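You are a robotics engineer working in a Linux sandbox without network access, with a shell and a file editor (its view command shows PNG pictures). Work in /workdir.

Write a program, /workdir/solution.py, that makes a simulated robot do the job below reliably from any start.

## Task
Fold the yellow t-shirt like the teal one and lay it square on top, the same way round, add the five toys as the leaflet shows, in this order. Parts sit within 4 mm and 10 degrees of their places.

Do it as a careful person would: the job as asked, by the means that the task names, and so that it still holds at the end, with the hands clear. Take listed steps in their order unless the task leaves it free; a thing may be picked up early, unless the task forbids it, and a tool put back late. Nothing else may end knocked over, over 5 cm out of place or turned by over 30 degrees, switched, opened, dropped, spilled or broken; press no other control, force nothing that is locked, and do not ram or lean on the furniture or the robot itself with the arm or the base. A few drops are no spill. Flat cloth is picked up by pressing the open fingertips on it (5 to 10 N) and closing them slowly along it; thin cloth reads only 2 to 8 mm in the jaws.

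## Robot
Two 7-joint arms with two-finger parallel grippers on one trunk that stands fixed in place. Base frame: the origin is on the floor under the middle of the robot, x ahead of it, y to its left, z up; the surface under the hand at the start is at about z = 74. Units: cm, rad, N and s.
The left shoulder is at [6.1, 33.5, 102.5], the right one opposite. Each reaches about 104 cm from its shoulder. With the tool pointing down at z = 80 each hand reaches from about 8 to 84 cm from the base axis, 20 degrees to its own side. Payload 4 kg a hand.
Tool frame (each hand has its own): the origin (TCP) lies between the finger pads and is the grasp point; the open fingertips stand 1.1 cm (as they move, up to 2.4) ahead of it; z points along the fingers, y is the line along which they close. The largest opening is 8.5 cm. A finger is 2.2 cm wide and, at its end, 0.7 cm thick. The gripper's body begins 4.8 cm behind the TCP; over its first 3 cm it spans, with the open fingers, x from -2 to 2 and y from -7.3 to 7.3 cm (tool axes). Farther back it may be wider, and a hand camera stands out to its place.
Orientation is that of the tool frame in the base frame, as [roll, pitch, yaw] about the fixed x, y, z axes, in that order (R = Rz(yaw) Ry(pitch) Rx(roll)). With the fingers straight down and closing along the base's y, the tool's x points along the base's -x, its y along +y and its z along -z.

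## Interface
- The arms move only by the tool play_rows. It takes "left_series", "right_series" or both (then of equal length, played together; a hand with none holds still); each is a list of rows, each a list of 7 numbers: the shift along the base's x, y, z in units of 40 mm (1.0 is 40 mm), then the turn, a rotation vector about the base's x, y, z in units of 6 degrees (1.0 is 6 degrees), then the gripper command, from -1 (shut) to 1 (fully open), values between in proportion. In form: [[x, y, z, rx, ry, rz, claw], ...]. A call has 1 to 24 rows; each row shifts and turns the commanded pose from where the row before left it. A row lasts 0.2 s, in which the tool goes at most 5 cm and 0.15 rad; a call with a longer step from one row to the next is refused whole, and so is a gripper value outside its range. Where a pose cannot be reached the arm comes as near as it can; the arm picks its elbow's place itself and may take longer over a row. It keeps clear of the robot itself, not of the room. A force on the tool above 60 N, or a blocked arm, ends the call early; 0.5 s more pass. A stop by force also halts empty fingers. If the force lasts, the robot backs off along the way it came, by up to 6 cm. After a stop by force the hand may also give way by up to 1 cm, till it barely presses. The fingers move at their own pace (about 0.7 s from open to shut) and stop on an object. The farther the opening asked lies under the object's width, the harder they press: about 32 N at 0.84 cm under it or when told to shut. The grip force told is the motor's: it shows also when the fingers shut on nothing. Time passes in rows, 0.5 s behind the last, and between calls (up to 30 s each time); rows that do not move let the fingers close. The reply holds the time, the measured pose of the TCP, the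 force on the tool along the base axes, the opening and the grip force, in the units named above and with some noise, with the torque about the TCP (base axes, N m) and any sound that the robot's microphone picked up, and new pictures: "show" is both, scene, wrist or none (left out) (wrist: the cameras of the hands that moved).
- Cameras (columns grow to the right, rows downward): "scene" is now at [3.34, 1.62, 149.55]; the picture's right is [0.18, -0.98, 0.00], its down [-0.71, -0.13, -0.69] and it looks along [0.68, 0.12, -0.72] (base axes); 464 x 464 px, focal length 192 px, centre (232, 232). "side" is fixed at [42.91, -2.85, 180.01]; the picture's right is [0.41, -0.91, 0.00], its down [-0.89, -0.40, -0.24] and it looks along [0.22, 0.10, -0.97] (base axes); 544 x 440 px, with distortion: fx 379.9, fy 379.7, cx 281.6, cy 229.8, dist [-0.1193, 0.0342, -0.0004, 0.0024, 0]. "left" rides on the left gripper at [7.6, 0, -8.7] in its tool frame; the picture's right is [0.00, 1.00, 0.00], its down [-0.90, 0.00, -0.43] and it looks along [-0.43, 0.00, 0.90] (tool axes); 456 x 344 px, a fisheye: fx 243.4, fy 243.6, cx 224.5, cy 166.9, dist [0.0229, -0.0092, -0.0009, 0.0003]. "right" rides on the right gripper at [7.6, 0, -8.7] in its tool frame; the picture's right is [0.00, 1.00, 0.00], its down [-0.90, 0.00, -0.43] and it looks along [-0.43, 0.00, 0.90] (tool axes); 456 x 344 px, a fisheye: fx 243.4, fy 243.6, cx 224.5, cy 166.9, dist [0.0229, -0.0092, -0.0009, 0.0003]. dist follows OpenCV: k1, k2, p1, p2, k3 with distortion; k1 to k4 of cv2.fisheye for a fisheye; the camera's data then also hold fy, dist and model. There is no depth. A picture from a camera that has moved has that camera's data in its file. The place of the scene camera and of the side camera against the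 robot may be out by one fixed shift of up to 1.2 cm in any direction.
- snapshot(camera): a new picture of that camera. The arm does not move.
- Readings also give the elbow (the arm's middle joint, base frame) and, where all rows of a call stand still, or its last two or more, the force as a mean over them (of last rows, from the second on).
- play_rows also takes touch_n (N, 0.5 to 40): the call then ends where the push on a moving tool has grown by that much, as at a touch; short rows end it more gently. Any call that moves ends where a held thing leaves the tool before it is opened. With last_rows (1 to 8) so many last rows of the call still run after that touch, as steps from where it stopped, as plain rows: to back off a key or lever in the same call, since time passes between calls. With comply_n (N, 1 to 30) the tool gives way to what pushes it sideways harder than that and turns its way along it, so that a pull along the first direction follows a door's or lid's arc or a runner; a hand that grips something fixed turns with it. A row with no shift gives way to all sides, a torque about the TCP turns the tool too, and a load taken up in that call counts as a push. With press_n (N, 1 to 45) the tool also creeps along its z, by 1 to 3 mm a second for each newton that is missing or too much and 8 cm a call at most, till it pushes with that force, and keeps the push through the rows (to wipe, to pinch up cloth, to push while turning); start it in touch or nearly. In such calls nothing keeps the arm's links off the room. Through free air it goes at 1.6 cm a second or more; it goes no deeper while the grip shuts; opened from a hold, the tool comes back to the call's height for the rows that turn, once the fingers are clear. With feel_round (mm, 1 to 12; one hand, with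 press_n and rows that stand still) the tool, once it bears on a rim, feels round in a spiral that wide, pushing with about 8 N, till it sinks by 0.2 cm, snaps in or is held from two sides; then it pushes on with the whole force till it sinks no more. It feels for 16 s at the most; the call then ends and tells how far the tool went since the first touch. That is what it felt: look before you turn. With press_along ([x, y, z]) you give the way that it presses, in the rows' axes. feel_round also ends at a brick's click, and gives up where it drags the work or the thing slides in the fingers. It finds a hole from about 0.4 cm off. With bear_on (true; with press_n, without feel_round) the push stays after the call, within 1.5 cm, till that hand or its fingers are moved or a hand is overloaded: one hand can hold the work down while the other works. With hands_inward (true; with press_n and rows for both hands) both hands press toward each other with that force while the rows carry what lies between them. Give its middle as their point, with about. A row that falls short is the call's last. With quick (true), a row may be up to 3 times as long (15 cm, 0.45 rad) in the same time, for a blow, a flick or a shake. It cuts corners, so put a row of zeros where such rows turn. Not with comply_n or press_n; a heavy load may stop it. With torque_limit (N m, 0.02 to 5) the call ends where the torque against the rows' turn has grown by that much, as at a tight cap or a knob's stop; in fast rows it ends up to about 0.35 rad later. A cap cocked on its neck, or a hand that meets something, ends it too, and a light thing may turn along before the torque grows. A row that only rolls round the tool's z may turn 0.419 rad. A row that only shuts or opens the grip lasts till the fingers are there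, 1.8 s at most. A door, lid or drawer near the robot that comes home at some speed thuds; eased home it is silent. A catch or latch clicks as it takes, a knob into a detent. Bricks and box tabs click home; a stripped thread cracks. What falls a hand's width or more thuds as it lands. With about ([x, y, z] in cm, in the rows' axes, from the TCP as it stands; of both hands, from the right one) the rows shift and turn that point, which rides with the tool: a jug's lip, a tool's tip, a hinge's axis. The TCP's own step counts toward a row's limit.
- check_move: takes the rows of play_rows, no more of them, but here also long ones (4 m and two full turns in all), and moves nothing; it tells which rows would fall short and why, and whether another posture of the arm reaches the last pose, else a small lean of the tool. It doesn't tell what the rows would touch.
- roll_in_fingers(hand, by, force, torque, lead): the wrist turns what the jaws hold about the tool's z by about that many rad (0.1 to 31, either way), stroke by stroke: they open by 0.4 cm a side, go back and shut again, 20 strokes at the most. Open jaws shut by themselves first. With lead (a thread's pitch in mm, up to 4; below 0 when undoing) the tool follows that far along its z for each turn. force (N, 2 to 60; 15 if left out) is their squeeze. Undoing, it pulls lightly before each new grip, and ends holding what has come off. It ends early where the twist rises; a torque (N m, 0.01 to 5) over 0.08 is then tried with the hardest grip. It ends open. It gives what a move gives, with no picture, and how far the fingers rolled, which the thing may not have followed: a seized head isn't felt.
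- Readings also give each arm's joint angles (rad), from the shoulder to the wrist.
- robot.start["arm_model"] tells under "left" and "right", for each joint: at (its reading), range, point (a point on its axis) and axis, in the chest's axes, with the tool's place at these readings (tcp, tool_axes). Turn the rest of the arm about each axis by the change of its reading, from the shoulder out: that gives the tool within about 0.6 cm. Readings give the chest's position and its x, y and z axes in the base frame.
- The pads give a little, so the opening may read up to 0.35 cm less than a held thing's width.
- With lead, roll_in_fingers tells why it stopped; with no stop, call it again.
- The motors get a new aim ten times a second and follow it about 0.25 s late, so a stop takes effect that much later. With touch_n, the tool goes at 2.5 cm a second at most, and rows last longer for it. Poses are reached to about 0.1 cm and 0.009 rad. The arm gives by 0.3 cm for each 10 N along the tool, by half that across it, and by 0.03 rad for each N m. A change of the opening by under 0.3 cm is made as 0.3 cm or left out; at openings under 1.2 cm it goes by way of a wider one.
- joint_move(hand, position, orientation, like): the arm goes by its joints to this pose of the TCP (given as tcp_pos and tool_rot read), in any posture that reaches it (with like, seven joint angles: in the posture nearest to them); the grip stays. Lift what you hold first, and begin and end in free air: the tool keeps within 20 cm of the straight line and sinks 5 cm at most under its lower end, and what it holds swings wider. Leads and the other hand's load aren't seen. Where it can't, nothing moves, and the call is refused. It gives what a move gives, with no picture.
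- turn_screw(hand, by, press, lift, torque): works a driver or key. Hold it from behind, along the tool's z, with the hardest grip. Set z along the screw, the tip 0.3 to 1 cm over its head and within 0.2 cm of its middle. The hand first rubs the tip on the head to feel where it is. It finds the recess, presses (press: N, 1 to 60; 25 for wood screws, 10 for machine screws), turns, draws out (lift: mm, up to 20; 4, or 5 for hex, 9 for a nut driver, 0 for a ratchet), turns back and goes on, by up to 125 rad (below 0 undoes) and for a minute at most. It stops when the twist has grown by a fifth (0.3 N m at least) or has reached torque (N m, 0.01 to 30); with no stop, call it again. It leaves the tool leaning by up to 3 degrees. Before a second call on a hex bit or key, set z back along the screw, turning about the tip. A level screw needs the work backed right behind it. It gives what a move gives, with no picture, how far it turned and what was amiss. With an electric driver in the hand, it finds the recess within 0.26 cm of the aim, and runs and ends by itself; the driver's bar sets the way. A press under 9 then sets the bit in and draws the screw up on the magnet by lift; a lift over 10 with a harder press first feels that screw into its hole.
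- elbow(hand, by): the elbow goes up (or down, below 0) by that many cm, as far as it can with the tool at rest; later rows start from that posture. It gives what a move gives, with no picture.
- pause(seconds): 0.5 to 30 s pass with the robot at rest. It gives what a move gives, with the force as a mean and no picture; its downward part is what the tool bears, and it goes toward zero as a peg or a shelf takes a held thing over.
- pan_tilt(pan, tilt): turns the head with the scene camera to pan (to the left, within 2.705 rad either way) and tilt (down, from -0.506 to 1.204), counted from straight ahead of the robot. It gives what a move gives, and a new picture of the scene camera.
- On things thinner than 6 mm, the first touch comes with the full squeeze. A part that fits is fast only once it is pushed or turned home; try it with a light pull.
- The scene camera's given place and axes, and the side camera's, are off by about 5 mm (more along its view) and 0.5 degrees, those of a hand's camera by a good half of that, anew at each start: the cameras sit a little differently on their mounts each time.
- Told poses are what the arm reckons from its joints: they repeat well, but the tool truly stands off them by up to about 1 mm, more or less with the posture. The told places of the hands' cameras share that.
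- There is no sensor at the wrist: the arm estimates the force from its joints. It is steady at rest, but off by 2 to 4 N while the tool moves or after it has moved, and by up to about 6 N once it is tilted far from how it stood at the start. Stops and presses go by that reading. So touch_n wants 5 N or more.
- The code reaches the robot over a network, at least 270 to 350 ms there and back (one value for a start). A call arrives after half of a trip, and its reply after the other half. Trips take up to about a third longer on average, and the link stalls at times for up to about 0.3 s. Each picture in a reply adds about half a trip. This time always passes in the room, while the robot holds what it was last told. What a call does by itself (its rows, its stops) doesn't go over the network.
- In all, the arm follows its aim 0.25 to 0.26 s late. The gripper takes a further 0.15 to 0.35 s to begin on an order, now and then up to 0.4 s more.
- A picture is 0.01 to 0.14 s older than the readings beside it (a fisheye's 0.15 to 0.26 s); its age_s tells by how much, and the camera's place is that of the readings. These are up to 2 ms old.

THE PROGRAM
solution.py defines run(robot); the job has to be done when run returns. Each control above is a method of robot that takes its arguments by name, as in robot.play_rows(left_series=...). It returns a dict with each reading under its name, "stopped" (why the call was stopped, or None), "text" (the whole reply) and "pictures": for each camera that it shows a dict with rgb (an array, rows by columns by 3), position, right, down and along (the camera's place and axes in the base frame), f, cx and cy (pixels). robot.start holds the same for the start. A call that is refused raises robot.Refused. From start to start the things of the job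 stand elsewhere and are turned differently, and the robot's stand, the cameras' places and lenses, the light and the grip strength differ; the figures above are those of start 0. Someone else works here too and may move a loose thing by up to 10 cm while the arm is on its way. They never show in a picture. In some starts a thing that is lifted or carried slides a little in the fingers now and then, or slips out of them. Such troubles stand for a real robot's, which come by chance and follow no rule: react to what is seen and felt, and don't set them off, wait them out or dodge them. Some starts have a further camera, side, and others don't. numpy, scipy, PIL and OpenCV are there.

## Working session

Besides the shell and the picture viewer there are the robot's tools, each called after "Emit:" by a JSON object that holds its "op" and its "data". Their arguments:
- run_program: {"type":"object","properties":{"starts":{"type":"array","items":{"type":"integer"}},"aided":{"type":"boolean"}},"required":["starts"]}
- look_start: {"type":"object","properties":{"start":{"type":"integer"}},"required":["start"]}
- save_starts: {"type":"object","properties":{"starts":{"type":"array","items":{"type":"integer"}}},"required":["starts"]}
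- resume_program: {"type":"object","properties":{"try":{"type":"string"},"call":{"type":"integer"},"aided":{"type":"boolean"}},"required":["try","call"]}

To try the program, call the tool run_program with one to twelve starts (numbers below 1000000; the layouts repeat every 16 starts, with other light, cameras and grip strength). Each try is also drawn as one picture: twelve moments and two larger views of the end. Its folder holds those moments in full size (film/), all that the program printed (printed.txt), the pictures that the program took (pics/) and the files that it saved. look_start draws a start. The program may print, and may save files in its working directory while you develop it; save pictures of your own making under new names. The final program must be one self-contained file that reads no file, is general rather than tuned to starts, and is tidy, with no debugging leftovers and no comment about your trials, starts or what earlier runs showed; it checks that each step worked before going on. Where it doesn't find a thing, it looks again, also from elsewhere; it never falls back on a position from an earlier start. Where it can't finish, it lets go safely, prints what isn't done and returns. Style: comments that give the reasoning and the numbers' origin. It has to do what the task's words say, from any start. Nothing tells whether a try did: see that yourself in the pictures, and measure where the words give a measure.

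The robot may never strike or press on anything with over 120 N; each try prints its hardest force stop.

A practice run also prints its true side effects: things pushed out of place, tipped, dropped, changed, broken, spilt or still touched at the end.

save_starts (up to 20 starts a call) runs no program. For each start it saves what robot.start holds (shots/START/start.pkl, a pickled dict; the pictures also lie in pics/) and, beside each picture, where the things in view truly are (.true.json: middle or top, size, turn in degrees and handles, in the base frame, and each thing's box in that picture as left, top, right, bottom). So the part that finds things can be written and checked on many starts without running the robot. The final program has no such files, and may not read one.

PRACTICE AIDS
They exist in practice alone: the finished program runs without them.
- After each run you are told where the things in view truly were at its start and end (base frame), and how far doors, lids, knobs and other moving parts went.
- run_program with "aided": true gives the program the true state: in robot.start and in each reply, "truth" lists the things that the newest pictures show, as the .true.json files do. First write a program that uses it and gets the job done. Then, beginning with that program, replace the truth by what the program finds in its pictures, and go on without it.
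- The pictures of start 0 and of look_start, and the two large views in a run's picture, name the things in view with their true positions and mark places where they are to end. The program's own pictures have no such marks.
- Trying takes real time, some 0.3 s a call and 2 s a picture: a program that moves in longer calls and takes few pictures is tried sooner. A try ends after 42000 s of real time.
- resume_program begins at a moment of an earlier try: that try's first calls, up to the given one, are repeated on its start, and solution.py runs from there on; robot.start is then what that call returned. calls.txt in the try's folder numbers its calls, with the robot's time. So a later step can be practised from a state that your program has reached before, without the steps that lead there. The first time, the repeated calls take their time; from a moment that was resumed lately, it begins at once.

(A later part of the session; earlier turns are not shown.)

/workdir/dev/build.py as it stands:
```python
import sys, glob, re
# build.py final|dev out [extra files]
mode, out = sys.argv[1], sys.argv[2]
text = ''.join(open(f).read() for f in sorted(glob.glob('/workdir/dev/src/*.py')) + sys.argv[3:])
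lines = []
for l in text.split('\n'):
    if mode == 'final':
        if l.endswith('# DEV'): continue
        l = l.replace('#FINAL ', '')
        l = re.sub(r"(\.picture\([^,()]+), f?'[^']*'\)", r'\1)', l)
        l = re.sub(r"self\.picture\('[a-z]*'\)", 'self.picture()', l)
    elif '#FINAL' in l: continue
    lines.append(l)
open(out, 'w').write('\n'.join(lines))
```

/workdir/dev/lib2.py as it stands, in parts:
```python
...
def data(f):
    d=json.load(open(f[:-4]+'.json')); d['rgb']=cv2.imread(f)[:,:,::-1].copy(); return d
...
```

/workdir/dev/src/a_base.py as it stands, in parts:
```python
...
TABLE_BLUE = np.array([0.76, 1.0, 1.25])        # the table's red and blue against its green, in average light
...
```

```bash
cd /workdir; cat dev/src/a_base.py; cat /tmp/wb6.py; cat /tmp/wb4.py; cat /tmp/wb3.py
```

```text
"""Fold the yellow t-shirt onto the teal one in the gift tray, then seat the five toys in the tray's block.

Lengths are cm and angles degrees, in the base frame. Sizes of things were measured on the things themselves;
where they lie is always taken from pictures.
"""
from collections import namedtuple
from itertools import product

import cv2
import numpy as np
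from scipy import ndimage, optimize
from scipy.spatial.transform import Rotation

TABLE = 74.0
UP = np.array([0.0, 0.0, 1.0])
HANDS = ('left', 'right')


class Failed(Exception):
    """A step did not work and cannot be made good."""


# ---------------------------------------------------------------- geometry

def turned(axis, degrees):
    return Rotation.from_euler(axis, degrees, degrees=True).as_matrix()


def tool(heading, lean):
    """Fingers down, hand camera on the side of the heading, fingertips leaning towards the heading."""
    return turned('z', heading) @ turned('y', -lean) @ np.diag([1.0, -1.0, -1.0])


def unit(vector):
    return vector / (np.linalg.norm(vector, axis=-1, keepdims=True) + 1e-9)


class Frame:
    """Axes on the table top: u along the yaw, v to the left of it, h up."""

    def __init__(self, origin, yaw=0.0):
        self.origin = np.array([origin[0], origin[1], TABLE])
        self.yaw = float(yaw)
        self.axes = turned('z', yaw)

    def __call__(self, u, v, h=0.0):
        return self.origin + np.stack(np.broadcast_arrays(u, v, h), axis=-1) @ self.axes.T

    def local(self, point):
        return (np.asarray(point) - self.origin) @ self.axes


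# ---------------------------------------------------------------- cameras

TABLE_BLUE = np.array([0.76, 1.0, 1.25])        # the table's red and blue against its green, in average light


def to_hsv(rgb):
    return cv2.cvtColor(cv2.GaussianBlur(rgb, (0, 0), 0.7), cv2.COLOR_RGB2HSV)


def balanced(rgb):
    """Takes out the cast of light and camera, up to 15 % in red and blue, by the table that shows in every picture."""
    h, s, v = cv2.split(to_hsv(rgb))
    table = (np.abs(h - 212) < 25) & (s > 0.15) & (v > 0.25)
    if table.sum() < 3000:
        return rgb
    seen = np.median(rgb[table], axis=0)
    return np.float32(np.minimum(rgb * np.clip(TABLE_BLUE * seen[1] / seen, 0.85, 1.15), 1))


class Picture:
    """A picture with the model of the camera that took it."""

    def __init__(self, data):
        self.rgb = balanced(np.float32(data['rgb']) / 255)
        self.hsv = to_hsv(self.rgb)
        self.axes = np.array([data['right'], data['down'], data['along']], float).T
        self.position = np.array(data['position'], float)
        self.focal = np.array([data['f'], data.get('fy', data['f'])])
        self.centre = np.array([data['cx'], data['cy']]) - 0.5      # array indices count from a pixel's middle
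        self.fisheye = data['dist'] if data.get('model') == 'fisheye' else None

    def bent(self, angle):
        """Distance from the picture's centre, in focal lengths, of a ray at this angle to the optical axis."""
        if self.fisheye is None:
            return np.tan(np.minimum(angle, 1.5))
        return angle * (1 + sum(k * np.minimum(angle, 1.4) ** (2 * i + 2) for i, k in enumerate(self.fisheye)))

    def project(self, points):
        seen = (np.asarray(points) - self.position) @ self.axes
        across = np.linalg.norm(seen[..., :2], axis=-1, keepdims=True) + 1e-9
        return self.centre + self.focal * seen[..., :2] / across * self.bent(np.arctan2(across, seen[..., 2:]))

    def meet(self, pixel, z):
        """Where the ray of a pixel meets the level z."""
        offset = (np.asarray(pixel, float) - self.centre) / self.focal
        angles = np.linspace(0, 1.4, 200)
        angle = np.interp(np.linalg.norm(offset), self.bent(angles), angles)
        ray = self.axes @ np.append(unit(offset) * np.sin(angle), np.cos(angle))
        return self.position + ray * (z - self.position[2]) / min(ray[2], -0.05)

    def colour(self, name):
        """Per pixel, from 0 to 1: how surely it has this colour."""
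        hue, spread, least, most, darkest = COLOURS[name]
        h, s, v = cv2.split(self.hsv)
        if name == 'blue':      # the bottle has the table's hue, but a third more saturation or over
            least *= np.median(np.append(s[self.colour('table') > 0.5], 0.4))
        off = np.abs((h - hue + 180) % 360 - 180)
        ramps = ((spread - off) / 6, (s - least) / 0.1, (most - s) / 0.1, (v - darkest) / 0.08)
        return np.clip(np.min(ramps, axis=0) + 0.5, 0, 1)


# Hue, its spread, least and most saturation, least brightness. Light changes brightness a lot but hue by under
# 10 degrees, so the bounds lie midway between neighbouring colours.
COLOURS = {
    'yellow': (52, 14, 0.30, 2.0, 0.15),
    'orange': (26, 12, 0.55, 2.0, 0.15),
    'red': (358, 12, 0.58, 2.0, 0.20),
    'pink': (326, 21, 0.30, 2.0, 0.08),
    'purple': (264, 22, 0.30, 2.0, 0.12),
    'blue': (213, 16, 1.33, 2.0, 0.15),
    'table': (214, 22, 0.27, 0.68, 0.10),
    'teal': (180, 17, 0.30, 2.0, 0.15),
    'green': (122, 38, 0.22, 2.0, 0.20),
    'white': (0, 360, -1.0, 0.24, 0.40),
}


def sample(image, pixels):
    """The image between its pixels; 0 outside it."""
    pixels = np.float32(pixels)
    flat = pixels.reshape(-1, pixels.shape[-2], 2)
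    values = cv2.remap(image, flat[..., 0], flat[..., 1], cv2.INTER_LINEAR)
    return values.reshape(pixels.shape[:-1] + image.shape[2:])


class Plan:
    """A view from straight above of a level piece of a frame: rows run along u, columns along v."""

    def __init__(self, frame, u_range, v_range, h, cell):
        self.frame, self.cell = frame, cell
        self.u, self.v = np.arange(*u_range, cell), np.arange(*v_range, cell)
        self.points = frame(self.u[:, None], self.v[None, :], h)

    def of(self, picture, image):
        return sample(image, picture.project(self.points))

    def evidence(self, pictures, pro, contra):
        """From +1 (shows a colour of pro) to -1 (one of contra); 0 where hidden by something else or out of view."""
        total = sum(self.of(p, sum(map(p.colour, pro)) - sum(map(p.colour, contra))) for p in pictures)
        return np.clip(total, -1, 1)

    def fit(self, evidence, outline, yaws):
        """The frame in which an outline covers the most evidence, and the mean evidence under it (1 at best)."""
        size = int(np.linalg.norm(outline, axis=1).max() / self.cell) + 2

        def stencil(yaw):
            corners = outline @ turned('z', yaw)[:2, :2].T / self.cell + size
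            mask = np.zeros((2 * size + 1, 2 * size + 1), np.float32)
            return cv2.fillPoly(mask, [np.int32(corners[:, ::-1] * 16)], 1.0, shift=4)

        def best_place(yaw):
            score = cv2.filter2D(evidence, -1, stencil(yaw), borderType=cv2.BORDER_CONSTANT)
            return score.max(), *np.unravel_index(score.argmax(), score.shape), yaw

        inside = np.argwhere(stencil(0) > 0) - size
        smooth = cv2.GaussianBlur(evidence, (0, 0), 1.0)

        def mean_under(pose, image=smooth):
            cells = inside @ turned('z', pose[2])[:2, :2].T + pose[:2]
            return ndimage.map_coordinates(image, cells.T, order=1).mean()

        start = np.array(max(map(best_place, yaws))[1:], float)
        simplex = np.vstack([start, start + np.eye(3)])
        row, column, yaw = pose = optimize.minimize(lambda pose: -mean_under(pose), start, method='Nelder-Mead',
                                                    options={'initial_simplex': simplex, 'xatol': 0.05}).x
        origin = self.frame(self.u[0] + row * self.cell, self.v[0] + column * self.cell)
        return Frame(origin, self.frame.yaw + yaw), mean_under(pose, evidence)


def mirrored(left_half):
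    """A closed outline from the (u, v) corners of its left half."""
    half = np.array(left_half, float)
    return np.vstack([half, half[::-1] * [1, -1]])


def largest_patch(mask):
    labels, count = ndimage.label(mask)
    if count == 0:
        return mask
    return ndimage.binary_fill_holes(labels == 1 + np.bincount(labels.ravel())[1:].argmax())


# ---------------------------------------------------------------- arms

Goal = namedtuple('Goal', 'at turn gap', defaults=(None, None, None))      # place, orientation, opening; None keeps it

OPEN = 8.5
SHOULDERS = {'left': np.array([6.1, 33.5, 102.5]), 'right': np.array([6.1, -33.5, 102.5])}
WRIST = np.array([0, 0, -31.0])         # in the tool frame, from the arm model
WRIST_REACH = 71.0                      # the stretched arm spans 73.5
WRIST_NEAREST = 26.5                    # the elbow's end stop keeps the wrist 24 from the shoulder
POSTURE = {'left': [0.1, 0.5, 0.0, 1.5, 0.0, 0.8, -0.1], 'right': [-0.3, 0.5, -0.7, 1.8, 0.1, 0.5, 0.2]}   # elbows up
CAMERA = np.array([7.6, 0, -8.7])
CAMERA_AXIS = unit(np.array([-0.43, 0, 0.90]))
TCP = np.zeros(3)
FINGERTIP = np.array([-1.1, 0, 2.4])    # the corner of the shut fingers that a leaning tool holds cloth with


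def wrist_distance(hand, at, turn, point=FINGERTIP):
    return np.linalg.norm(at + turn @ (WRIST - point) - SHOULDERS[hand])


def least_lean(hand, at, heading, lean, point=FINGERTIP):
    """Leaning brings the wrist nearer to the shoulder: the least lean, from this one on, that reaches the place."""
    for lean in range(int(lean), 80):
        if wrist_distance(hand, at, tool(heading, lean), point) < WRIST_REACH:
            break
    return lean


class Arms:
    """Moves in straight legs. A leg is a dict of a Goal per hand, which places self.point of that tool."""

    def __init__(self, robot):
        self.robot, self.now = robot, robot.start
        self.point = FINGERTIP
        self.gap = {hand: self.opening(hand) for hand in HANDS}

    def turn(self, hand):
        return Rotation.from_euler('xyz', self.now[hand + '_tool_rot']).as_matrix()

    def at(self, hand):
        return np.array(self.now[hand + '_tcp_pos']) + self.turn(hand) @ self.point

    def opening(self, hand):
        return self.now[hand + '_opening']

    def rows(self, legs, step=15.0, swing=0.6):
        """The rows of play_rows for each hand that moves, and where each hand ends."""
        hands = [hand for hand in HANDS if any(hand in leg for leg in legs)]
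        here = {hand: Goal(self.at(hand), self.turn(hand), self.gap[hand]) for hand in hands}
        rows = {hand: [] for hand in hands}
        for leg in legs:
            there = {hand: Goal(*(old if new is None else new for old, new in zip(here[hand], leg.get(hand, Goal()))))
                     for hand in hands}
            spin = {hand: Rotation.from_matrix(there[hand].turn @ here[hand].turn.T).as_rotvec() for hand in hands}
            count = int(np.ceil(max(leg.get('rows', 1),
                                    *(np.linalg.norm(there[hand].at - here[hand].at) / step for hand in hands),
                                    *(np.linalg.norm(spin[hand]) / swing for hand in hands))))
            for hand in hands:
                a, b, parts = here[hand], there[hand], np.linspace(0, 1, count + 1)
                tcp = [a.at + (b.at - a.at) * f - Rotation.from_rotvec(spin[hand] * f).apply(a.turn @ self.point)
                       for f in parts]
                for shift, f in zip(np.diff(tcp, axis=0), parts[1:]):
                    claw = np.clip((a.gap + (b.gap - a.gap) * f) / 4.26 - 1, -1, 1)
                    rows[hand].append([*map(float, shift / 4), *map(float, np.degrees(spin[hand]) / count / 6), float(claw)])
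            here = there
        return rows, here

    def can(self, *legs):
        rows, _ = self.rows(legs)
        return 'every row is in reach' in self.robot.check_move(**{h + '_series': r for h, r in rows.items()})['text']

    def shortfall(self, goals):
        """How far the hands are from their goals; 0.06 rad count as 1 cm."""
        return max(max(np.linalg.norm(self.at(hand) - goal.at),
                       Rotation.from_matrix(self.turn(hand) @ goal.turn.T).magnitude() / 0.06) for hand, goal in goals.items())

    def attempt(self, *legs, step=3.5, **options):
        """Plays the legs, step cm a row at most. True if no call was stopped and the hands arrived."""
        rows, ends = self.rows(legs, step, swing=0.13)
        for first in range(0, max(map(len, rows.values())), 24):
            series = {hand + '_series': rows[hand][first:first + 24] for hand in rows}
            self.now = self.robot.play_rows(**series, show='none', **options)
            joints(self.now, series)  # DEV
            self.gap.update({hand: (series[hand + '_series'][-1][6] + 1) * 4.26 for hand in rows})
            if self.now['stopped']:
                log('  stopped', self.now['stopped'])  # DEV
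                return False
        return self.shortfall(ends) < 1.6       # a press leaves the commanded pose up to 1 cm under the true one

    def move(self, *legs, **options):
        """A move that has to get there. With a joint at its end, the arm may need a second call to find its way."""
        _, ends = self.rows(legs)
        if not self.attempt(*legs, **options) and not self.now['stopped']:
            log('  short', float(self.shortfall(ends)), [l for l in self.now['text'].split('\n') if 'row' in l], {h: np.round(g.at, 1) for h, g in ends.items()})  # DEV
            self.attempt(ends, **options)
            log('  then', float(self.shortfall(ends)))  # DEV
        if self.now['stopped'] or self.shortfall(ends) > 4:     # what a smaller miss does shows in the step's own check
            raise Failed(f"a move fell short ({self.now['stopped'] or 'out of reach'})")

    def swing(self, hand, goal):
        """By the joints, which also brings the arm back into its easy posture; straight if that finds no way."""
        try:
            self.now = self.robot.joint_move(hand=hand, position=(goal.at - goal.turn @ self.point).tolist(), like=POSTURE[hand],
                                             orientation=Rotation.from_matrix(goal.turn).as_euler('xyz').tolist())
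            joints(self.now, {hand + '_series': []})  # DEV
        except self.robot.Refused:
            log('  swing refused')  # DEV
            self.move({hand: goal})

    def viewpoint(self, hand, target, distance, heading=0.0, lean=25):
        """The hand's camera aimed at a target. At a lean of 25 it looks straight down; open fingers hide least."""
        for extra in range(20):     # near the robot, the elbow only bends enough if the hand keeps farther off
            sight = CAMERA + (distance + extra) * CAMERA_AXIS
            turn = tool(heading, least_lean(hand, target, heading, lean, sight))
            if wrist_distance(hand, target, turn, sight) > WRIST_NEAREST:
                break
        return Goal(target + turn @ (self.point - sight), turn, OPEN)

    def picture(self, camera, tag=''):  # DEV
        reply = self.robot.snapshot(camera=camera)  # DEV
        keep({**reply, 'now': self.now}, camera, tag)  # DEV
        return Picture(reply['pictures'][camera])  # DEV
    #FINAL def picture(self, camera):
    #FINAL     return Picture(self.robot.snapshot(camera=camera)['pictures'][camera])
import sys,os,re; sys.path.insert(0,'/workdir/dev')
from stage2 import *
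import itertools
np.set_printoptions(precision=3,suppress=True,linewidth=200)
lg=lambda c:np.log(c[[0,2]]/c[1])
opts=list(itertools.product((12,16),(0.15,0.2),(0,50)))
E={o:[] for o in opts}; W=[]; F=[]
for d in sorted(glob.glob('/workdir/runs/03[04]_*')+glob.glob('/workdir/runs/019_*')):
    n=int(d.split('start')[1]); t=TRAYS[n%16]; ws=[]; fs=sorted(glob.glob(d+'/pics/*right.png'))
    for f in fs:
        D=data(f); p=S.Picture(D); raw=np.float32(D['rgb'])/255; h,s,v=cv2.split(S.to_hsv(raw)[::2,::2]); r2=raw[::2,::2]
        px=p.project(np.array([[t[0]+u,t[1]-12.2+w,76.9] for u in (-8.4,-2.9,3.2,8.2) for w in (-2,-1,0,1,2)])); ok=(px[:,0]>3)&(px[:,0]<452)&(px[:,1]>3)&(px[:,1]<195)
        c=raw[np.int32(px[ok,1]),np.int32(px[ok,0])]; c=c[(c.min(1)>0.45)&(c.max(1)<0.99)&(c.min(1)/(c.max(1)+1e-6)>0.7)]
        if len(c)>=6: ws.append(lg(np.median(c,0)))
        for o in opts:
            m=(abs(h-210)<o[0])&(s>o[1])&(v>0.25); m&=s>=np.percentile(s[m],o[2]); E[o].append(lg(np.median(r2[m],0)))
    W+= [np.median(ws,0)]*len(fs); F+=fs
W=np.array(W); print('raw white sd',W.std(0),'range',W.min(0),W.max(0),'mean',W.mean(0))
for o in opts:
    T=np.array(E[o])
    for k in (1,0.75):
        r=W-k*(T-T.mean(0))-W.mean(0); print(o,k,'table',np.exp(T.mean(0)-W.mean(0)/k),'sd',r.std(0),'min',r.min(0),'max',r.max(0),F[abs(r).max(1).argmax()][14:])
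import sys,os,re; sys.path.insert(0,'/workdir/dev')
from stage2 import *
np.set_printoptions(precision=2,suppress=True,linewidth=200)
def truth(k):
    T={}
    for f in glob.glob(f'/workdir/shots/{k}/pics/*.true.json'):
        j=json.load(open(f)); j=j if isinstance(j,list) else j.get('things',j)
        T.update({t['name']:t for t in j})
    return T
acc={}
def add(key,n,p,mask):
    if mask.sum()>15: acc.setdefault(key,{}).setdefault(n,[]).append(p.hsv[mask])
for d in sorted(glob.glob('/workdir/runs/03[04]_*')+glob.glob('/workdir/runs/019_*')):
    n=int(d.split('start')[1]); t=TRAYS[n%16]; T=truth(n%16)
    fs=sorted(glob.glob(d+'/pics/*right.png'))
    if len(fs)<20: continue
    lefts=sorted(glob.glob(d+'/pics/*left.png')); after=[f for f in fs if f>lefts[-1]]
    for f in after[2:5]:
        p=pic(f); h,s,v=cv2.split(p.hsv)
        for toy in S.TOYS:
            c=T[toy.name.replace('chalk','sidewalk chalk')]['centre']; pose=S.Pose(np.array([c[0],c[1],74.]),S.UP)
            sg=S.Sighting(toy,[p]); pose=sg.fit(pose,np.eye(3)[:2]*0.3)
            if sg.likeness(pose)<0.3: continue
            px=p.project(toy.rings(pose,[0,toy.height-1.4,toy.height])); lo,up=(S.hull_mask(x,h.shape) for x in (px[:2],px[1:]))
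            k=np.ones((5,5)); add(toy.name+' '+toy.body,n,p,cv2.erode(np.float32((lo>.5)&(up<.5)),k)>0); add(toy.name+' cap '+toy.cap,n,p,cv2.erode(np.float32(up>.5),k)>0)
        add('table',n,p,(abs(h-212)<25)&(s>0.15)&(v>0.25))
    def poly(p,pts): return cv2.fillPoly(np.zeros(p.rgb.shape[:2],np.uint8),[np.int32(p.project(np.array(pts)))],1)>0
    p=pic(fs[1]); add('teal',n,p,poly(p,[[t[0]+u,t[1]+3.2+v,76.4] for u,v in ((-9,-8),(7,-8),(7,-6),(-9,-6))])); add('tray',n,p,poly(p,[[t[0]+u,t[1]+v,74.4] for u,v in ((12,-7),(14,-7),(14,12),(12,12))]))
    p=pic(after[1]); add('shirt R',n,p,poly(p,[[t[0]+u,t[1]+3.2+v,79] for u,v in ((-9,-7),(6,-7),(6,-4),(-9,-4))])); add('cactus',n,p,cv2.erode(np.float32(p.colour('green')>.5)*poly(p,[[t[0]+u,t[1]+3.2+v,79] for u,v in ((-9,-7),(6,-7),(6,7),(-9,7))]),np.ones((3,3)))>0)
    p=pic(lefts[1]); c=T['yellow t-shirt']['centre']; add('shirt L',n,p,poly(p,[[c[0]+u,c[1]+v,74] for u,v in ((-9,-9),(9,-9),(9,9),(-9,9))]))
for k,by in acc.items():
    name=k.split()[-1]; ref=S.COLOURS.get(name,(dict(shirt=50,cactus=122,tray=326).get(k.split()[0],0),))[0]
    Q=[]
    for n,L in by.items():
        X=np.vstack(L); X[:,0]=(X[:,0]-ref+180)%360-180+ref
        if name!='white': X=X[(abs(X[:,0]-ref)<40)&(X[:,1]>0.2)]
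        if len(X)>10: Q.append(np.percentile(X,[15,50,85],axis=0))
    Q=np.array(Q); print(f'{k:26}',len(Q),*[f'{"HSV"[c]} {Q[:,0,c].min():.2f} [{Q[:,1,c].min():.2f} {np.median(Q[:,1,c]):.2f} {Q[:,1,c].max():.2f}] {Q[:,2,c].max():.2f} |' for c in range(3)])
print(S.COLOURS)
import sys,os,re; sys.path.insert(0,'/workdir/dev')
from stage2 import *
import sol_034 as O
np.set_printoptions(precision=2,suppress=True,linewidth=200)
# seated toys in the last three pictures of finished runs
res={}
for d in sorted(glob.glob('/workdir/runs/03[04]_*')+glob.glob('/workdir/runs/019_*')):
    n=int(d.split('start')[1]); t=TRAYS[n%16]
    fs=sorted(glob.glob(d+'/pics/*right.png')); done='five toys are' in open(d+'/printed.txt').read()
    if n==282: fs=[f for f in fs if f[-13:-10] in ('156','159','163')]
    elif not done: continue
    for M,tag in ((O,'old'),(S,'new')):
        ps=[M.Picture(data(f)) for f in fs[-3:]]; block=M.Frame((t[0],t[1]-12.25))
        for toy in M.TOYS[:2 if n==282 else 5]:
            stub=toy._replace(height=toy.height+M.HOLE_FLOOR-M.BLOCK_TOP); sg=M.Sighting(stub,ps)
            pose=sg.fit(M.Pose(block(toy.hole,0,M.BLOCK_TOP),M.UP),np.eye(3)[:2]*0.3)
            if np.linalg.norm(pose.foot-block(toy.hole,0,M.BLOCK_TOP))>0.6: pose=M.Pose(block(toy.hole,0,M.BLOCK_TOP),M.UP)
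            r,c=sg.tally(pose); b,cp,_=r/(c+30)
            px=ps[2].project(block(toy.hole,0,toy.height+0.4)); hsv=ps[2].hsv[int(px[1]),int(px[0])]
            res.setdefault((toy.name,tag),[]).append([n,b,cp,*hsv])
for k in sorted(res):
    A=np.array(res[k]); print(f'{k[0]:14}',k[1],len(A),'body',np.sort(A[:,1])[[0,1,len(A)//2]],'cap',np.sort(A[:,2])[[0,1,len(A)//2]],'hue',np.percentile((A[:,3]+(60 if 'dough' in k[0] else 0))%360,[0,50,100]).round(),'sat',np.percentile(A[:,4],[0,50,100]),int(A[A[:,1].argmin(),0]),int(A[A[:,2].argmin(),0]))
```

```bash
cd /workdir; cat dev/src/d_seetoys.py
```

```text
# ---------------------------------------------------------------- seeing the toys and their holes

Pose = namedtuple('Pose', 'foot axis')      # the middle of a toy's foot, and the direction from there to its top
CAP = 1.4
CIRCLE = np.array([[np.cos(a), np.sin(a), 0] for a in np.radians(np.arange(0, 360, 10))])


class Toy(namedtuple('Toy', 'name width top_width height body cap hole')):
    """A round toy: its sizes, the colours of its body and its cap, and where along the block its hole is."""

    def middle(self, pose):
        return pose.foot + pose.axis * self.height / 2

    def rings(self, pose, heights):
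        """Circles round the toy at these heights over its foot."""
        radii = np.interp(heights, [0, self.height], [self.width, self.top_width]) / 2
        circle = CIRCLE @ upright_to(pose.axis).T
        return np.array([pose.foot + h * pose.axis + r * circle for h, r in zip(heights, radii)])

    def distance(self, pose, points):
        """From its surface; under 0 inside it."""
        along = (points - self.middle(pose)) @ pose.axis
        across = np.linalg.norm(points - self.middle(pose) - along[..., None] * pose.axis, axis=-1)
        return np.maximum(across - self.width / 2, np.abs(along) - self.height / 2)


# In the leaflet's order. Its view from above has them in a row along the block, and each hole fits only its toy.
TOYS = [Toy('bubble bottle', 3.2, 3.2, 9.2, 'blue', 'white', -11.2),
        Toy('kaleidoscope', 2.9, 2.9, 10.5, 'purple', 'yellow', -5.6),
        Toy('dough tub', 4.0, 4.0, 6.6, 'yellow', 'red', 0.0),
        Toy('chalk', 2.5, 2.2, 9.0, 'green', 'green', 5.6),
        Toy('bead tube', 3.5, 3.5, 7.8, 'orange', 'white', 11.2)]
# The block's frame has its origin under the middle hole.
BLOCK = mirrored([(-14.1, 2.9), (14.1, 2.9)])
BLOCK_TOP, HOLE_FLOOR, HOLE_PLAY = 2.9, 0.4, 0.1
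BLOCK_FROM_PILE = (0.1, -15.4)
SHIRTS_TOP = 6.4


def upright_to(axis):
    """An orientation whose z is the axis and whose y is level."""
    return turned('z', np.degrees(np.arctan2(axis[1], axis[0]))) @ turned('y', np.degrees(np.arccos(np.clip(axis[2], -1, 1))))


def maximise(score, steps):
    """The best sum of multiples of the steps, by a simplex search from zero."""
    simplex = np.vstack([np.zeros(len(steps)), np.eye(len(steps))]) - 0.25
    result = optimize.minimize(lambda x: -score(x @ steps), simplex[0], method='Nelder-Mead',
                               options={'initial_simplex': simplex, 'xatol': 0.03, 'fatol': np.inf})
    return result.x @ steps


def find_block(picture, near):
    """The block's frame by its white top, good to a few mm."""
    plan = Plan(near, (-27, 27), (-15, 15), BLOCK_TOP, 0.25)
    return plan.fit(plan.evidence([picture], ['white'], ['pink', 'table']), BLOCK, range(-15, 16, 3))[0]


def fit_holes(picture, block, toys, free):
    """The block's frame by the rims of these toys' holes, and their contrast (0.4 to 0.8 where they fit).

    free tells how many of u, v, yaw and height are fitted.
    """
    grey = picture.rgb.mean(axis=2)
    top = np.median(sample(grey, picture.project([block(toy.hole, 0, BLOCK_TOP) + CIRCLE * 2.5 for toy in toys])))
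    # Squared, the step from the white top to a hole's grey wall outweighs that from the wall to its dark floor.
    white = np.float32(np.minimum(grey / (top + 0.01), 1.2)) ** 2

    def placed(change):
        frame = Frame(block(*change[:2]), block.yaw + change[2])
        frame.origin[2] += change[3]
        return frame

    def contrast(change, image):
        rims = picture.project([placed(change)(toy.hole, 0, BLOCK_TOP) + CIRCLE * (toy.width / 2 + HOLE_PLAY) for toy in toys])
        outward = unit(rims - rims.mean(axis=1, keepdims=True))
        return np.mean(sample(image, rims + outward) - sample(image, rims - outward))

    change = np.zeros(4)
    for blur in (4, 2, 0.5):
        image = cv2.GaussianBlur(white, (0, 0), blur)
        change += maximise(lambda more: contrast(change + more, image), np.diag([0.2, 0.2, 1.0, 0.4])[:free])
    return placed(change), contrast(change, white)


def camera_error(pictures, blocks):
    """A hand camera's error of place turns with the hand and the block does not: views from three sides part the two."""
    unknowns = np.vstack([np.hstack([picture.axes, np.eye(3)[:, :2]]) for picture in pictures])
    seen = np.concatenate([block.origin - TABLE * UP for block in blocks])
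    return np.linalg.lstsq(unknowns, seen, rcond=None)[0][:3]


class Sighting:
    """What some pictures say about the pose of one toy, by the colours inside and around its outline."""

    def __init__(self, toy, pictures):
        self.toy, self.views = toy, []
        for picture in pictures:
            body, cap = picture.colour(toy.body), picture.colour(toy.cap)
            # Black is print, or a finger that hides what is behind it: it counts neither way.
            lit = np.max([np.clip((picture.hsv[..., 2] - 0.2) / 0.08, 0, 1), body, cap], axis=0)
            self.views.append((picture, body, cap, lit))

    def tally(self, pose):
        """For the body, the cap and a margin round both: the pixels of the toy's colour there, and all that count."""
        rings = self.toy.rings(pose, [0, self.toy.height - CAP, self.toy.height])
        total = np.zeros((3, 2))
        for picture, body, cap, lit in self.views:
            pixels = picture.project(rings)
            low = np.clip(np.int32(pixels.min(axis=(0, 1))) - 5, 0, None)
            high = np.clip(np.int32(pixels.max(axis=(0, 1))) + 6, 0, lit.shape[::-1])
            if (high > low).all():
                window = np.s_[low[1]:high[1], low[0]:high[0]]
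                lower, upper = (hull_mask(part - low, lit[window].shape) for part in (pixels[:2], pixels[1:]))
                whole = np.maximum(lower, upper)
                # Whichever of the two is on the camera's side hides the other.
                top = upper if (picture.position - rings[1, 0]) @ pose.axis > 0 else whole - lower
                parts = (whole - top, body), (top, cap), (cv2.dilate(whole, np.ones((9, 9))) - whole, body)
                total += [[np.vdot(part, colour[window]), np.vdot(part, lit[window])] for part, colour in parts]
        return total.T

    def cover(self, pose):
        """Pixels of the right colour inside the outline, less those of a wrong one."""
        right, counted = self.tally(pose)
        return np.sum(2 * right[:2] - counted[:2])

    def likeness(self, pose):
        """From 0.45 (a white cap in shade) to 0.9 where the toy is; near 0 where only one of its two colours shows."""
        right, counted = self.tally(pose)
        body, cap, margin = right / (counted + 30)
        return np.sqrt(body * cap) - margin

    def fit(self, pose, shifts, turns=()):
        """The best pose near this one, free to shift along and to turn about the given axes."""
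        def nudged(change):
            axis = Rotation.from_rotvec(change[3:]).apply(pose.axis)
            return Pose(self.toy.middle(pose) + change[:3] - axis * self.toy.height / 2, axis)

        steps = [[*(0.7 * shift), 0, 0, 0] for shift in shifts] + [[0, 0, 0, *(0.15 * turn)] for turn in turns]
        return nudged(maximise(lambda change: self.cover(nudged(change)), np.array(steps)))

    def fit_freely(self, pose):
        """The best pose near this one. What stands or lies on the table is then fitted as such, which is more exact."""
        pose = self.fit(pose, np.eye(3), upright_to(pose.axis).T[:2])
        middle = self.toy.middle(pose)
        if pose.axis[2] > 0.96 and pose.foot[2] < TABLE + 1.5:
            return self.fit(Pose(np.append(middle[:2], TABLE), UP), np.eye(3)[:2])
        if abs(pose.axis[2]) < 0.2 and middle[2] < TABLE + self.toy.width / 2 + 1:
            axis = unit(pose.axis * [1, 1, 0])
            foot = np.append(middle[:2], TABLE + self.toy.width / 2) - axis * self.toy.height / 2
            return self.fit(Pose(foot, axis), np.eye(3)[:2], [UP])
        return pose

    def search(self, block):
        """Tries the toy standing and lying, on table, block and shirts, at each small patch of one of its colours."""
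        def possible(pose):
            lowest = self.toy.rings(pose, [0, self.toy.height])[..., 2].min() - TABLE
            u, v, _ = block.local(self.toy.middle(pose))
            # Farther off lie things of the next table that have the same colours. The shirt's print is as green as chalk.
            return -1 < lowest < 8 and max(abs(u), abs(v)) < 40 and (self.toy.body != 'green' or v < 10)

        guesses = []
        for picture, body, cap, _ in self.views:
            for colour, along in ((body, (self.toy.height - CAP) / 2), (cap, self.toy.height - CAP / 2)):
                _, _, stats, centres = cv2.connectedComponentsWithStats(np.uint8(colour > 0.5))
                sizes = stats[:, cv2.CC_STAT_AREA]
                for pixel, level in product(centres[(sizes > 40) & (sizes < 3000)], TABLE + np.array([0, BLOCK_TOP, SHIRTS_TOP])):
                    guesses.append(Pose(picture.meet(pixel, level + along) - along * UP, UP))
                    lying = picture.meet(pixel, level + self.toy.width / 2)
                    guesses += [Pose(lying - along * axis, axis) for axis in CIRCLE[::3]]
        poses = map(self.fit_freely, sorted(filter(possible, guesses), key=self.likeness)[-6:])
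        return max((pose for pose in poses if possible(pose) and self.likeness(pose) > 0.35), key=self.likeness, default=None)


def is_seated(toy, block, pictures):
    """Do body and cap both show where the part of a seated toy over the block must be?"""
    stub = toy._replace(height=toy.height + HOLE_FLOOR - BLOCK_TOP)
    right, counted = Sighting(stub, pictures).tally(Pose(block(toy.hole, 0, BLOCK_TOP), UP))
    body, cap, _ = right / (counted + 30)
    if cap > 0.45 or body > 0.1: log('  seated', toy.name, right / (counted + 30))  # DEV
    return body > 0.15 and cap > 0.5        # print and glare take up to two thirds of the little that shows of the body


def hull_mask(pixels, shape):
    hull = cv2.convexHull(np.int32(pixels.reshape(-1, 2) * 16))
    return np.float32(cv2.fillConvexPoly(np.zeros(shape, np.uint8), hull, 255, cv2.LINE_AA, shift=4)) / 255
```

```bash
cd /workdir; python3 - <<'E'
import re
p='dev/src/a_base.py'; s=open(p).read()
a=s.index("TABLE_BLUE = "); b=s.index("class Picture:")
s=s[:a]+'''TABLE_BLUE = np.array([0.736, 1.0, 1.298])      # the table's red and blue against its green where white shows white


def to_hsv(rgb):
    return cv2.cvtColor(cv2.GaussianBlur(rgb, (0, 0), 0.7), cv2.COLOR_RGB2HSV)


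def balanced(rgb):
    """Takes the cast of light and camera, up to 15 % in red and blue, out of a hand camera's picture, by the table in it."""
    h, s, v = cv2.split(to_hsv(rgb))
    table = (np.abs(h - 210) < 12) & (s > 0.15) & (v > 0.25)
    if table.sum() < 3000:
        return rgb
    seen = np.median(rgb[table & (s >= np.median(s[table]))], axis=0)       # the paler half holds glare and bluish greys
    gain = (TABLE_BLUE * seen[1] / seen) ** 0.75                            # the rest of a difference is the table's sheen
    return np.float32(np.minimum(rgb * np.clip(gain, 0.85, 1.15), 1))


'''+s[b:]
s=s.replace("""        self.rgb = balanced(np.float32(data['rgb']) / 255)
        self.hsv = to_hsv(self.rgb)
""","""        self.fisheye = data['dist'] if data.get('model') == 'fisheye' else None
        self.rgb = np.float32(data['rgb']) / 255
        if self.fisheye is not None:
            self.rgb = balanced(self.rgb)
        self.hsv = to_hsv(self.rgb)
""")
s=s.replace("""middle
        self.fisheye = data['dist'] if data.get('model') == 'fisheye' else None
""","""middle
""")
open(p,'w').write(s)
E
python3 dev/build.py final solution.py; time python3 /tmp/wb4.py; time python3 /tmp/wb3.py
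```

```text
bubble bottle blue         32 H 210.85 [211.74 214.21 217.95] 218.97 | S 0.50 [0.68 0.76 0.81] 0.85 | V 0.22 [0.27 0.48 0.68] 0.94 |
bubble bottle cap white    32 H -171.56 [-163.75 -48.03 23.23] 171.73 | S 0.00 [0.01 0.02 0.07] 0.08 | V 0.18 [0.64 0.77 0.98] 1.00 |
kaleidoscope purple        32 H 250.53 [258.27 261.47 265.43] 271.65 | S 0.45 [0.49 0.52 0.58] 0.61 | V 0.23 [0.34 0.46 0.84] 0.98 |
kaleidoscope cap yellow    32 H 40.26 [41.27 45.22 48.34] 57.54 | S 0.49 [0.64 0.73 0.77] 0.81 | V 0.55 [0.59 0.72 0.93] 0.99 |
chalk green                32 H 122.31 [130.29 137.18 143.88] 148.62 | S 0.32 [0.34 0.37 0.39] 0.46 | V 0.21 [0.35 0.49 0.74] 0.99 |
chalk cap green            32 H 112.22 [128.94 134.74 142.18] 146.91 | S 0.24 [0.31 0.34 0.36] 0.38 | V 0.39 [0.48 0.63 0.78] 0.93 |
table                      32 H 208.56 [210.23 211.47 212.49] 215.39 | S 0.34 [0.37 0.41 0.46] 0.50 | V 0.28 [0.32 0.41 0.55] 0.65 |
dough tub yellow           32 H 40.00 [41.88 45.72 50.26] 51.42 | S 0.62 [0.68 0.77 0.82] 0.85 | V 0.31 [0.40 0.56 0.71] 0.87 |
dough tub cap red          32 H 353.56 [354.32 356.59 358.64] 359.24 | S 0.61 [0.67 0.75 0.78] 0.80 | V 0.46 [0.48 0.61 0.73] 0.81 |
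bead tube orange           32 H 15.22 [23.85 26.62 29.80] 33.25 | S 0.56 [0.69 0.81 0.86] 0.88 | V 0.35 [0.44 0.55 0.74] 0.92 |
bead tube cap white        32 H -172.89 [-163.66 -82.12 64.63] 153.06 | S 0.00 [0.01 0.03 0.12] 0.14 | V 0.10 [0.13 0.73 0.96] 1.00 |
teal                       32 H 181.53 [182.17 185.31 187.57] 188.02 | S 0.47 [0.49 0.53 0.58] 0.61 | V 0.36 [0.39 0.49 0.68] 0.71 |
tray                       32 H 322.66 [324.02 329.48 334.06] 337.63 | S 0.43 [0.46 0.51 0.57] 0.62 | V 0.24 [0.31 0.39 0.49] 0.56 |
shirt R                    32 H 44.74 [45.69 47.93 51.66] 52.72 | S 0.52 [0.54 0.60 0.66] 0.69 | V 0.47 [0.50 0.63 0.79] 0.87 |
cactus                     32 H 99.23 [103.13 111.87 117.17] 121.07 | S 0.37 [0.38 0.42 0.51] 0.53 | V 0.26 [0.28 0.39 0.51] 0.54 |
shirt L                    32 H 45.93 [46.24 49.22 52.54] 52.90 | S 0.50 [0.51 0.58 0.62] 0.63 | V 0.57 [0.58 0.75 0.96] 0.98 |
{'yellow': (52, 14, 0.3, 2.0, 0.15), 'orange': (26, 12, 0.55, 2.0, 0.15), 'red': (358, 12, 0.58, 2.0, 0.2), 'pink': (326, 21, 0.3, 2.0, 0.08), 'purple': (264, 22, 0.3, 2.0, 0.12), 'blue': (213, 16, 1.33, 2.0, 0.15), 'table': (214, 22, 0.27, 0.68, 0.1), 'teal': (180, 17, 0.3, 2.0, 0.15), 'green': (122, 38, 0.22, 2.0, 0.2), 'white': (0, 360, -1.0, 0.24, 0.4)}
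bead tube      new 30 body [0.49 0.54 0.7 ] cap [0.78 0.78 0.89] hue [  7. 203. 358.] sat [0.   0.03 0.07] 223 223
bead tube      old 30 body [0.47 0.56 0.71] cap [0.78 0.79 0.89] hue [ 37. 119. 209.] sat [0.02 0.05 0.17] 223 221
bubble bottle  new 31 body [0.3  0.31 0.4 ] cap [0.7  0.78 0.85] hue [  5. 213. 355.] sat [0.   0.03 0.08] 223 221
bubble bottle  old 31 body [0.2  0.27 0.41] cap [0.69 0.77 0.84] hue [ 28.  88. 212.] sat [0.01 0.04 0.19] 282 221
chalk          new 30 body [0.68 0.72 0.82] cap [0.7  0.77 0.88] hue [133. 137. 142.] sat [0.33 0.35 0.37] 221 258
chalk          old 30 body [0.74 0.75 0.84] cap [0.71 0.81 0.89] hue [120. 134. 152.] sat [0.31 0.36 0.43] 221 258
dough tub      new 30 body [0.4  0.43 0.68] cap [0.74 0.76 0.82] hue [54. 56. 58.] sat [0.68 0.74 0.79] 221 221
dough tub      old 30 body [0.41 0.46 0.75] cap [0.74 0.76 0.81] hue [53. 58. 60.] sat [0.68 0.73 0.78] 266 221
kaleidoscope   new 31 body [0.44 0.47 0.61] cap [0.73 0.77 0.88] hue [42. 46. 50.] sat [0.71 0.78 0.82] 221 221
kaleidoscope   old 31 body [0.13 0.42 0.57] cap [0.77 0.77 0.89] hue [41. 47. 51.] sat [0.72 0.78 0.84] 282 221
real	0m7.472s
user	0m7.414s
sys	0m0.253s

real	0m8.408s
user	0m8.467s
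sys	0m0.196s
```

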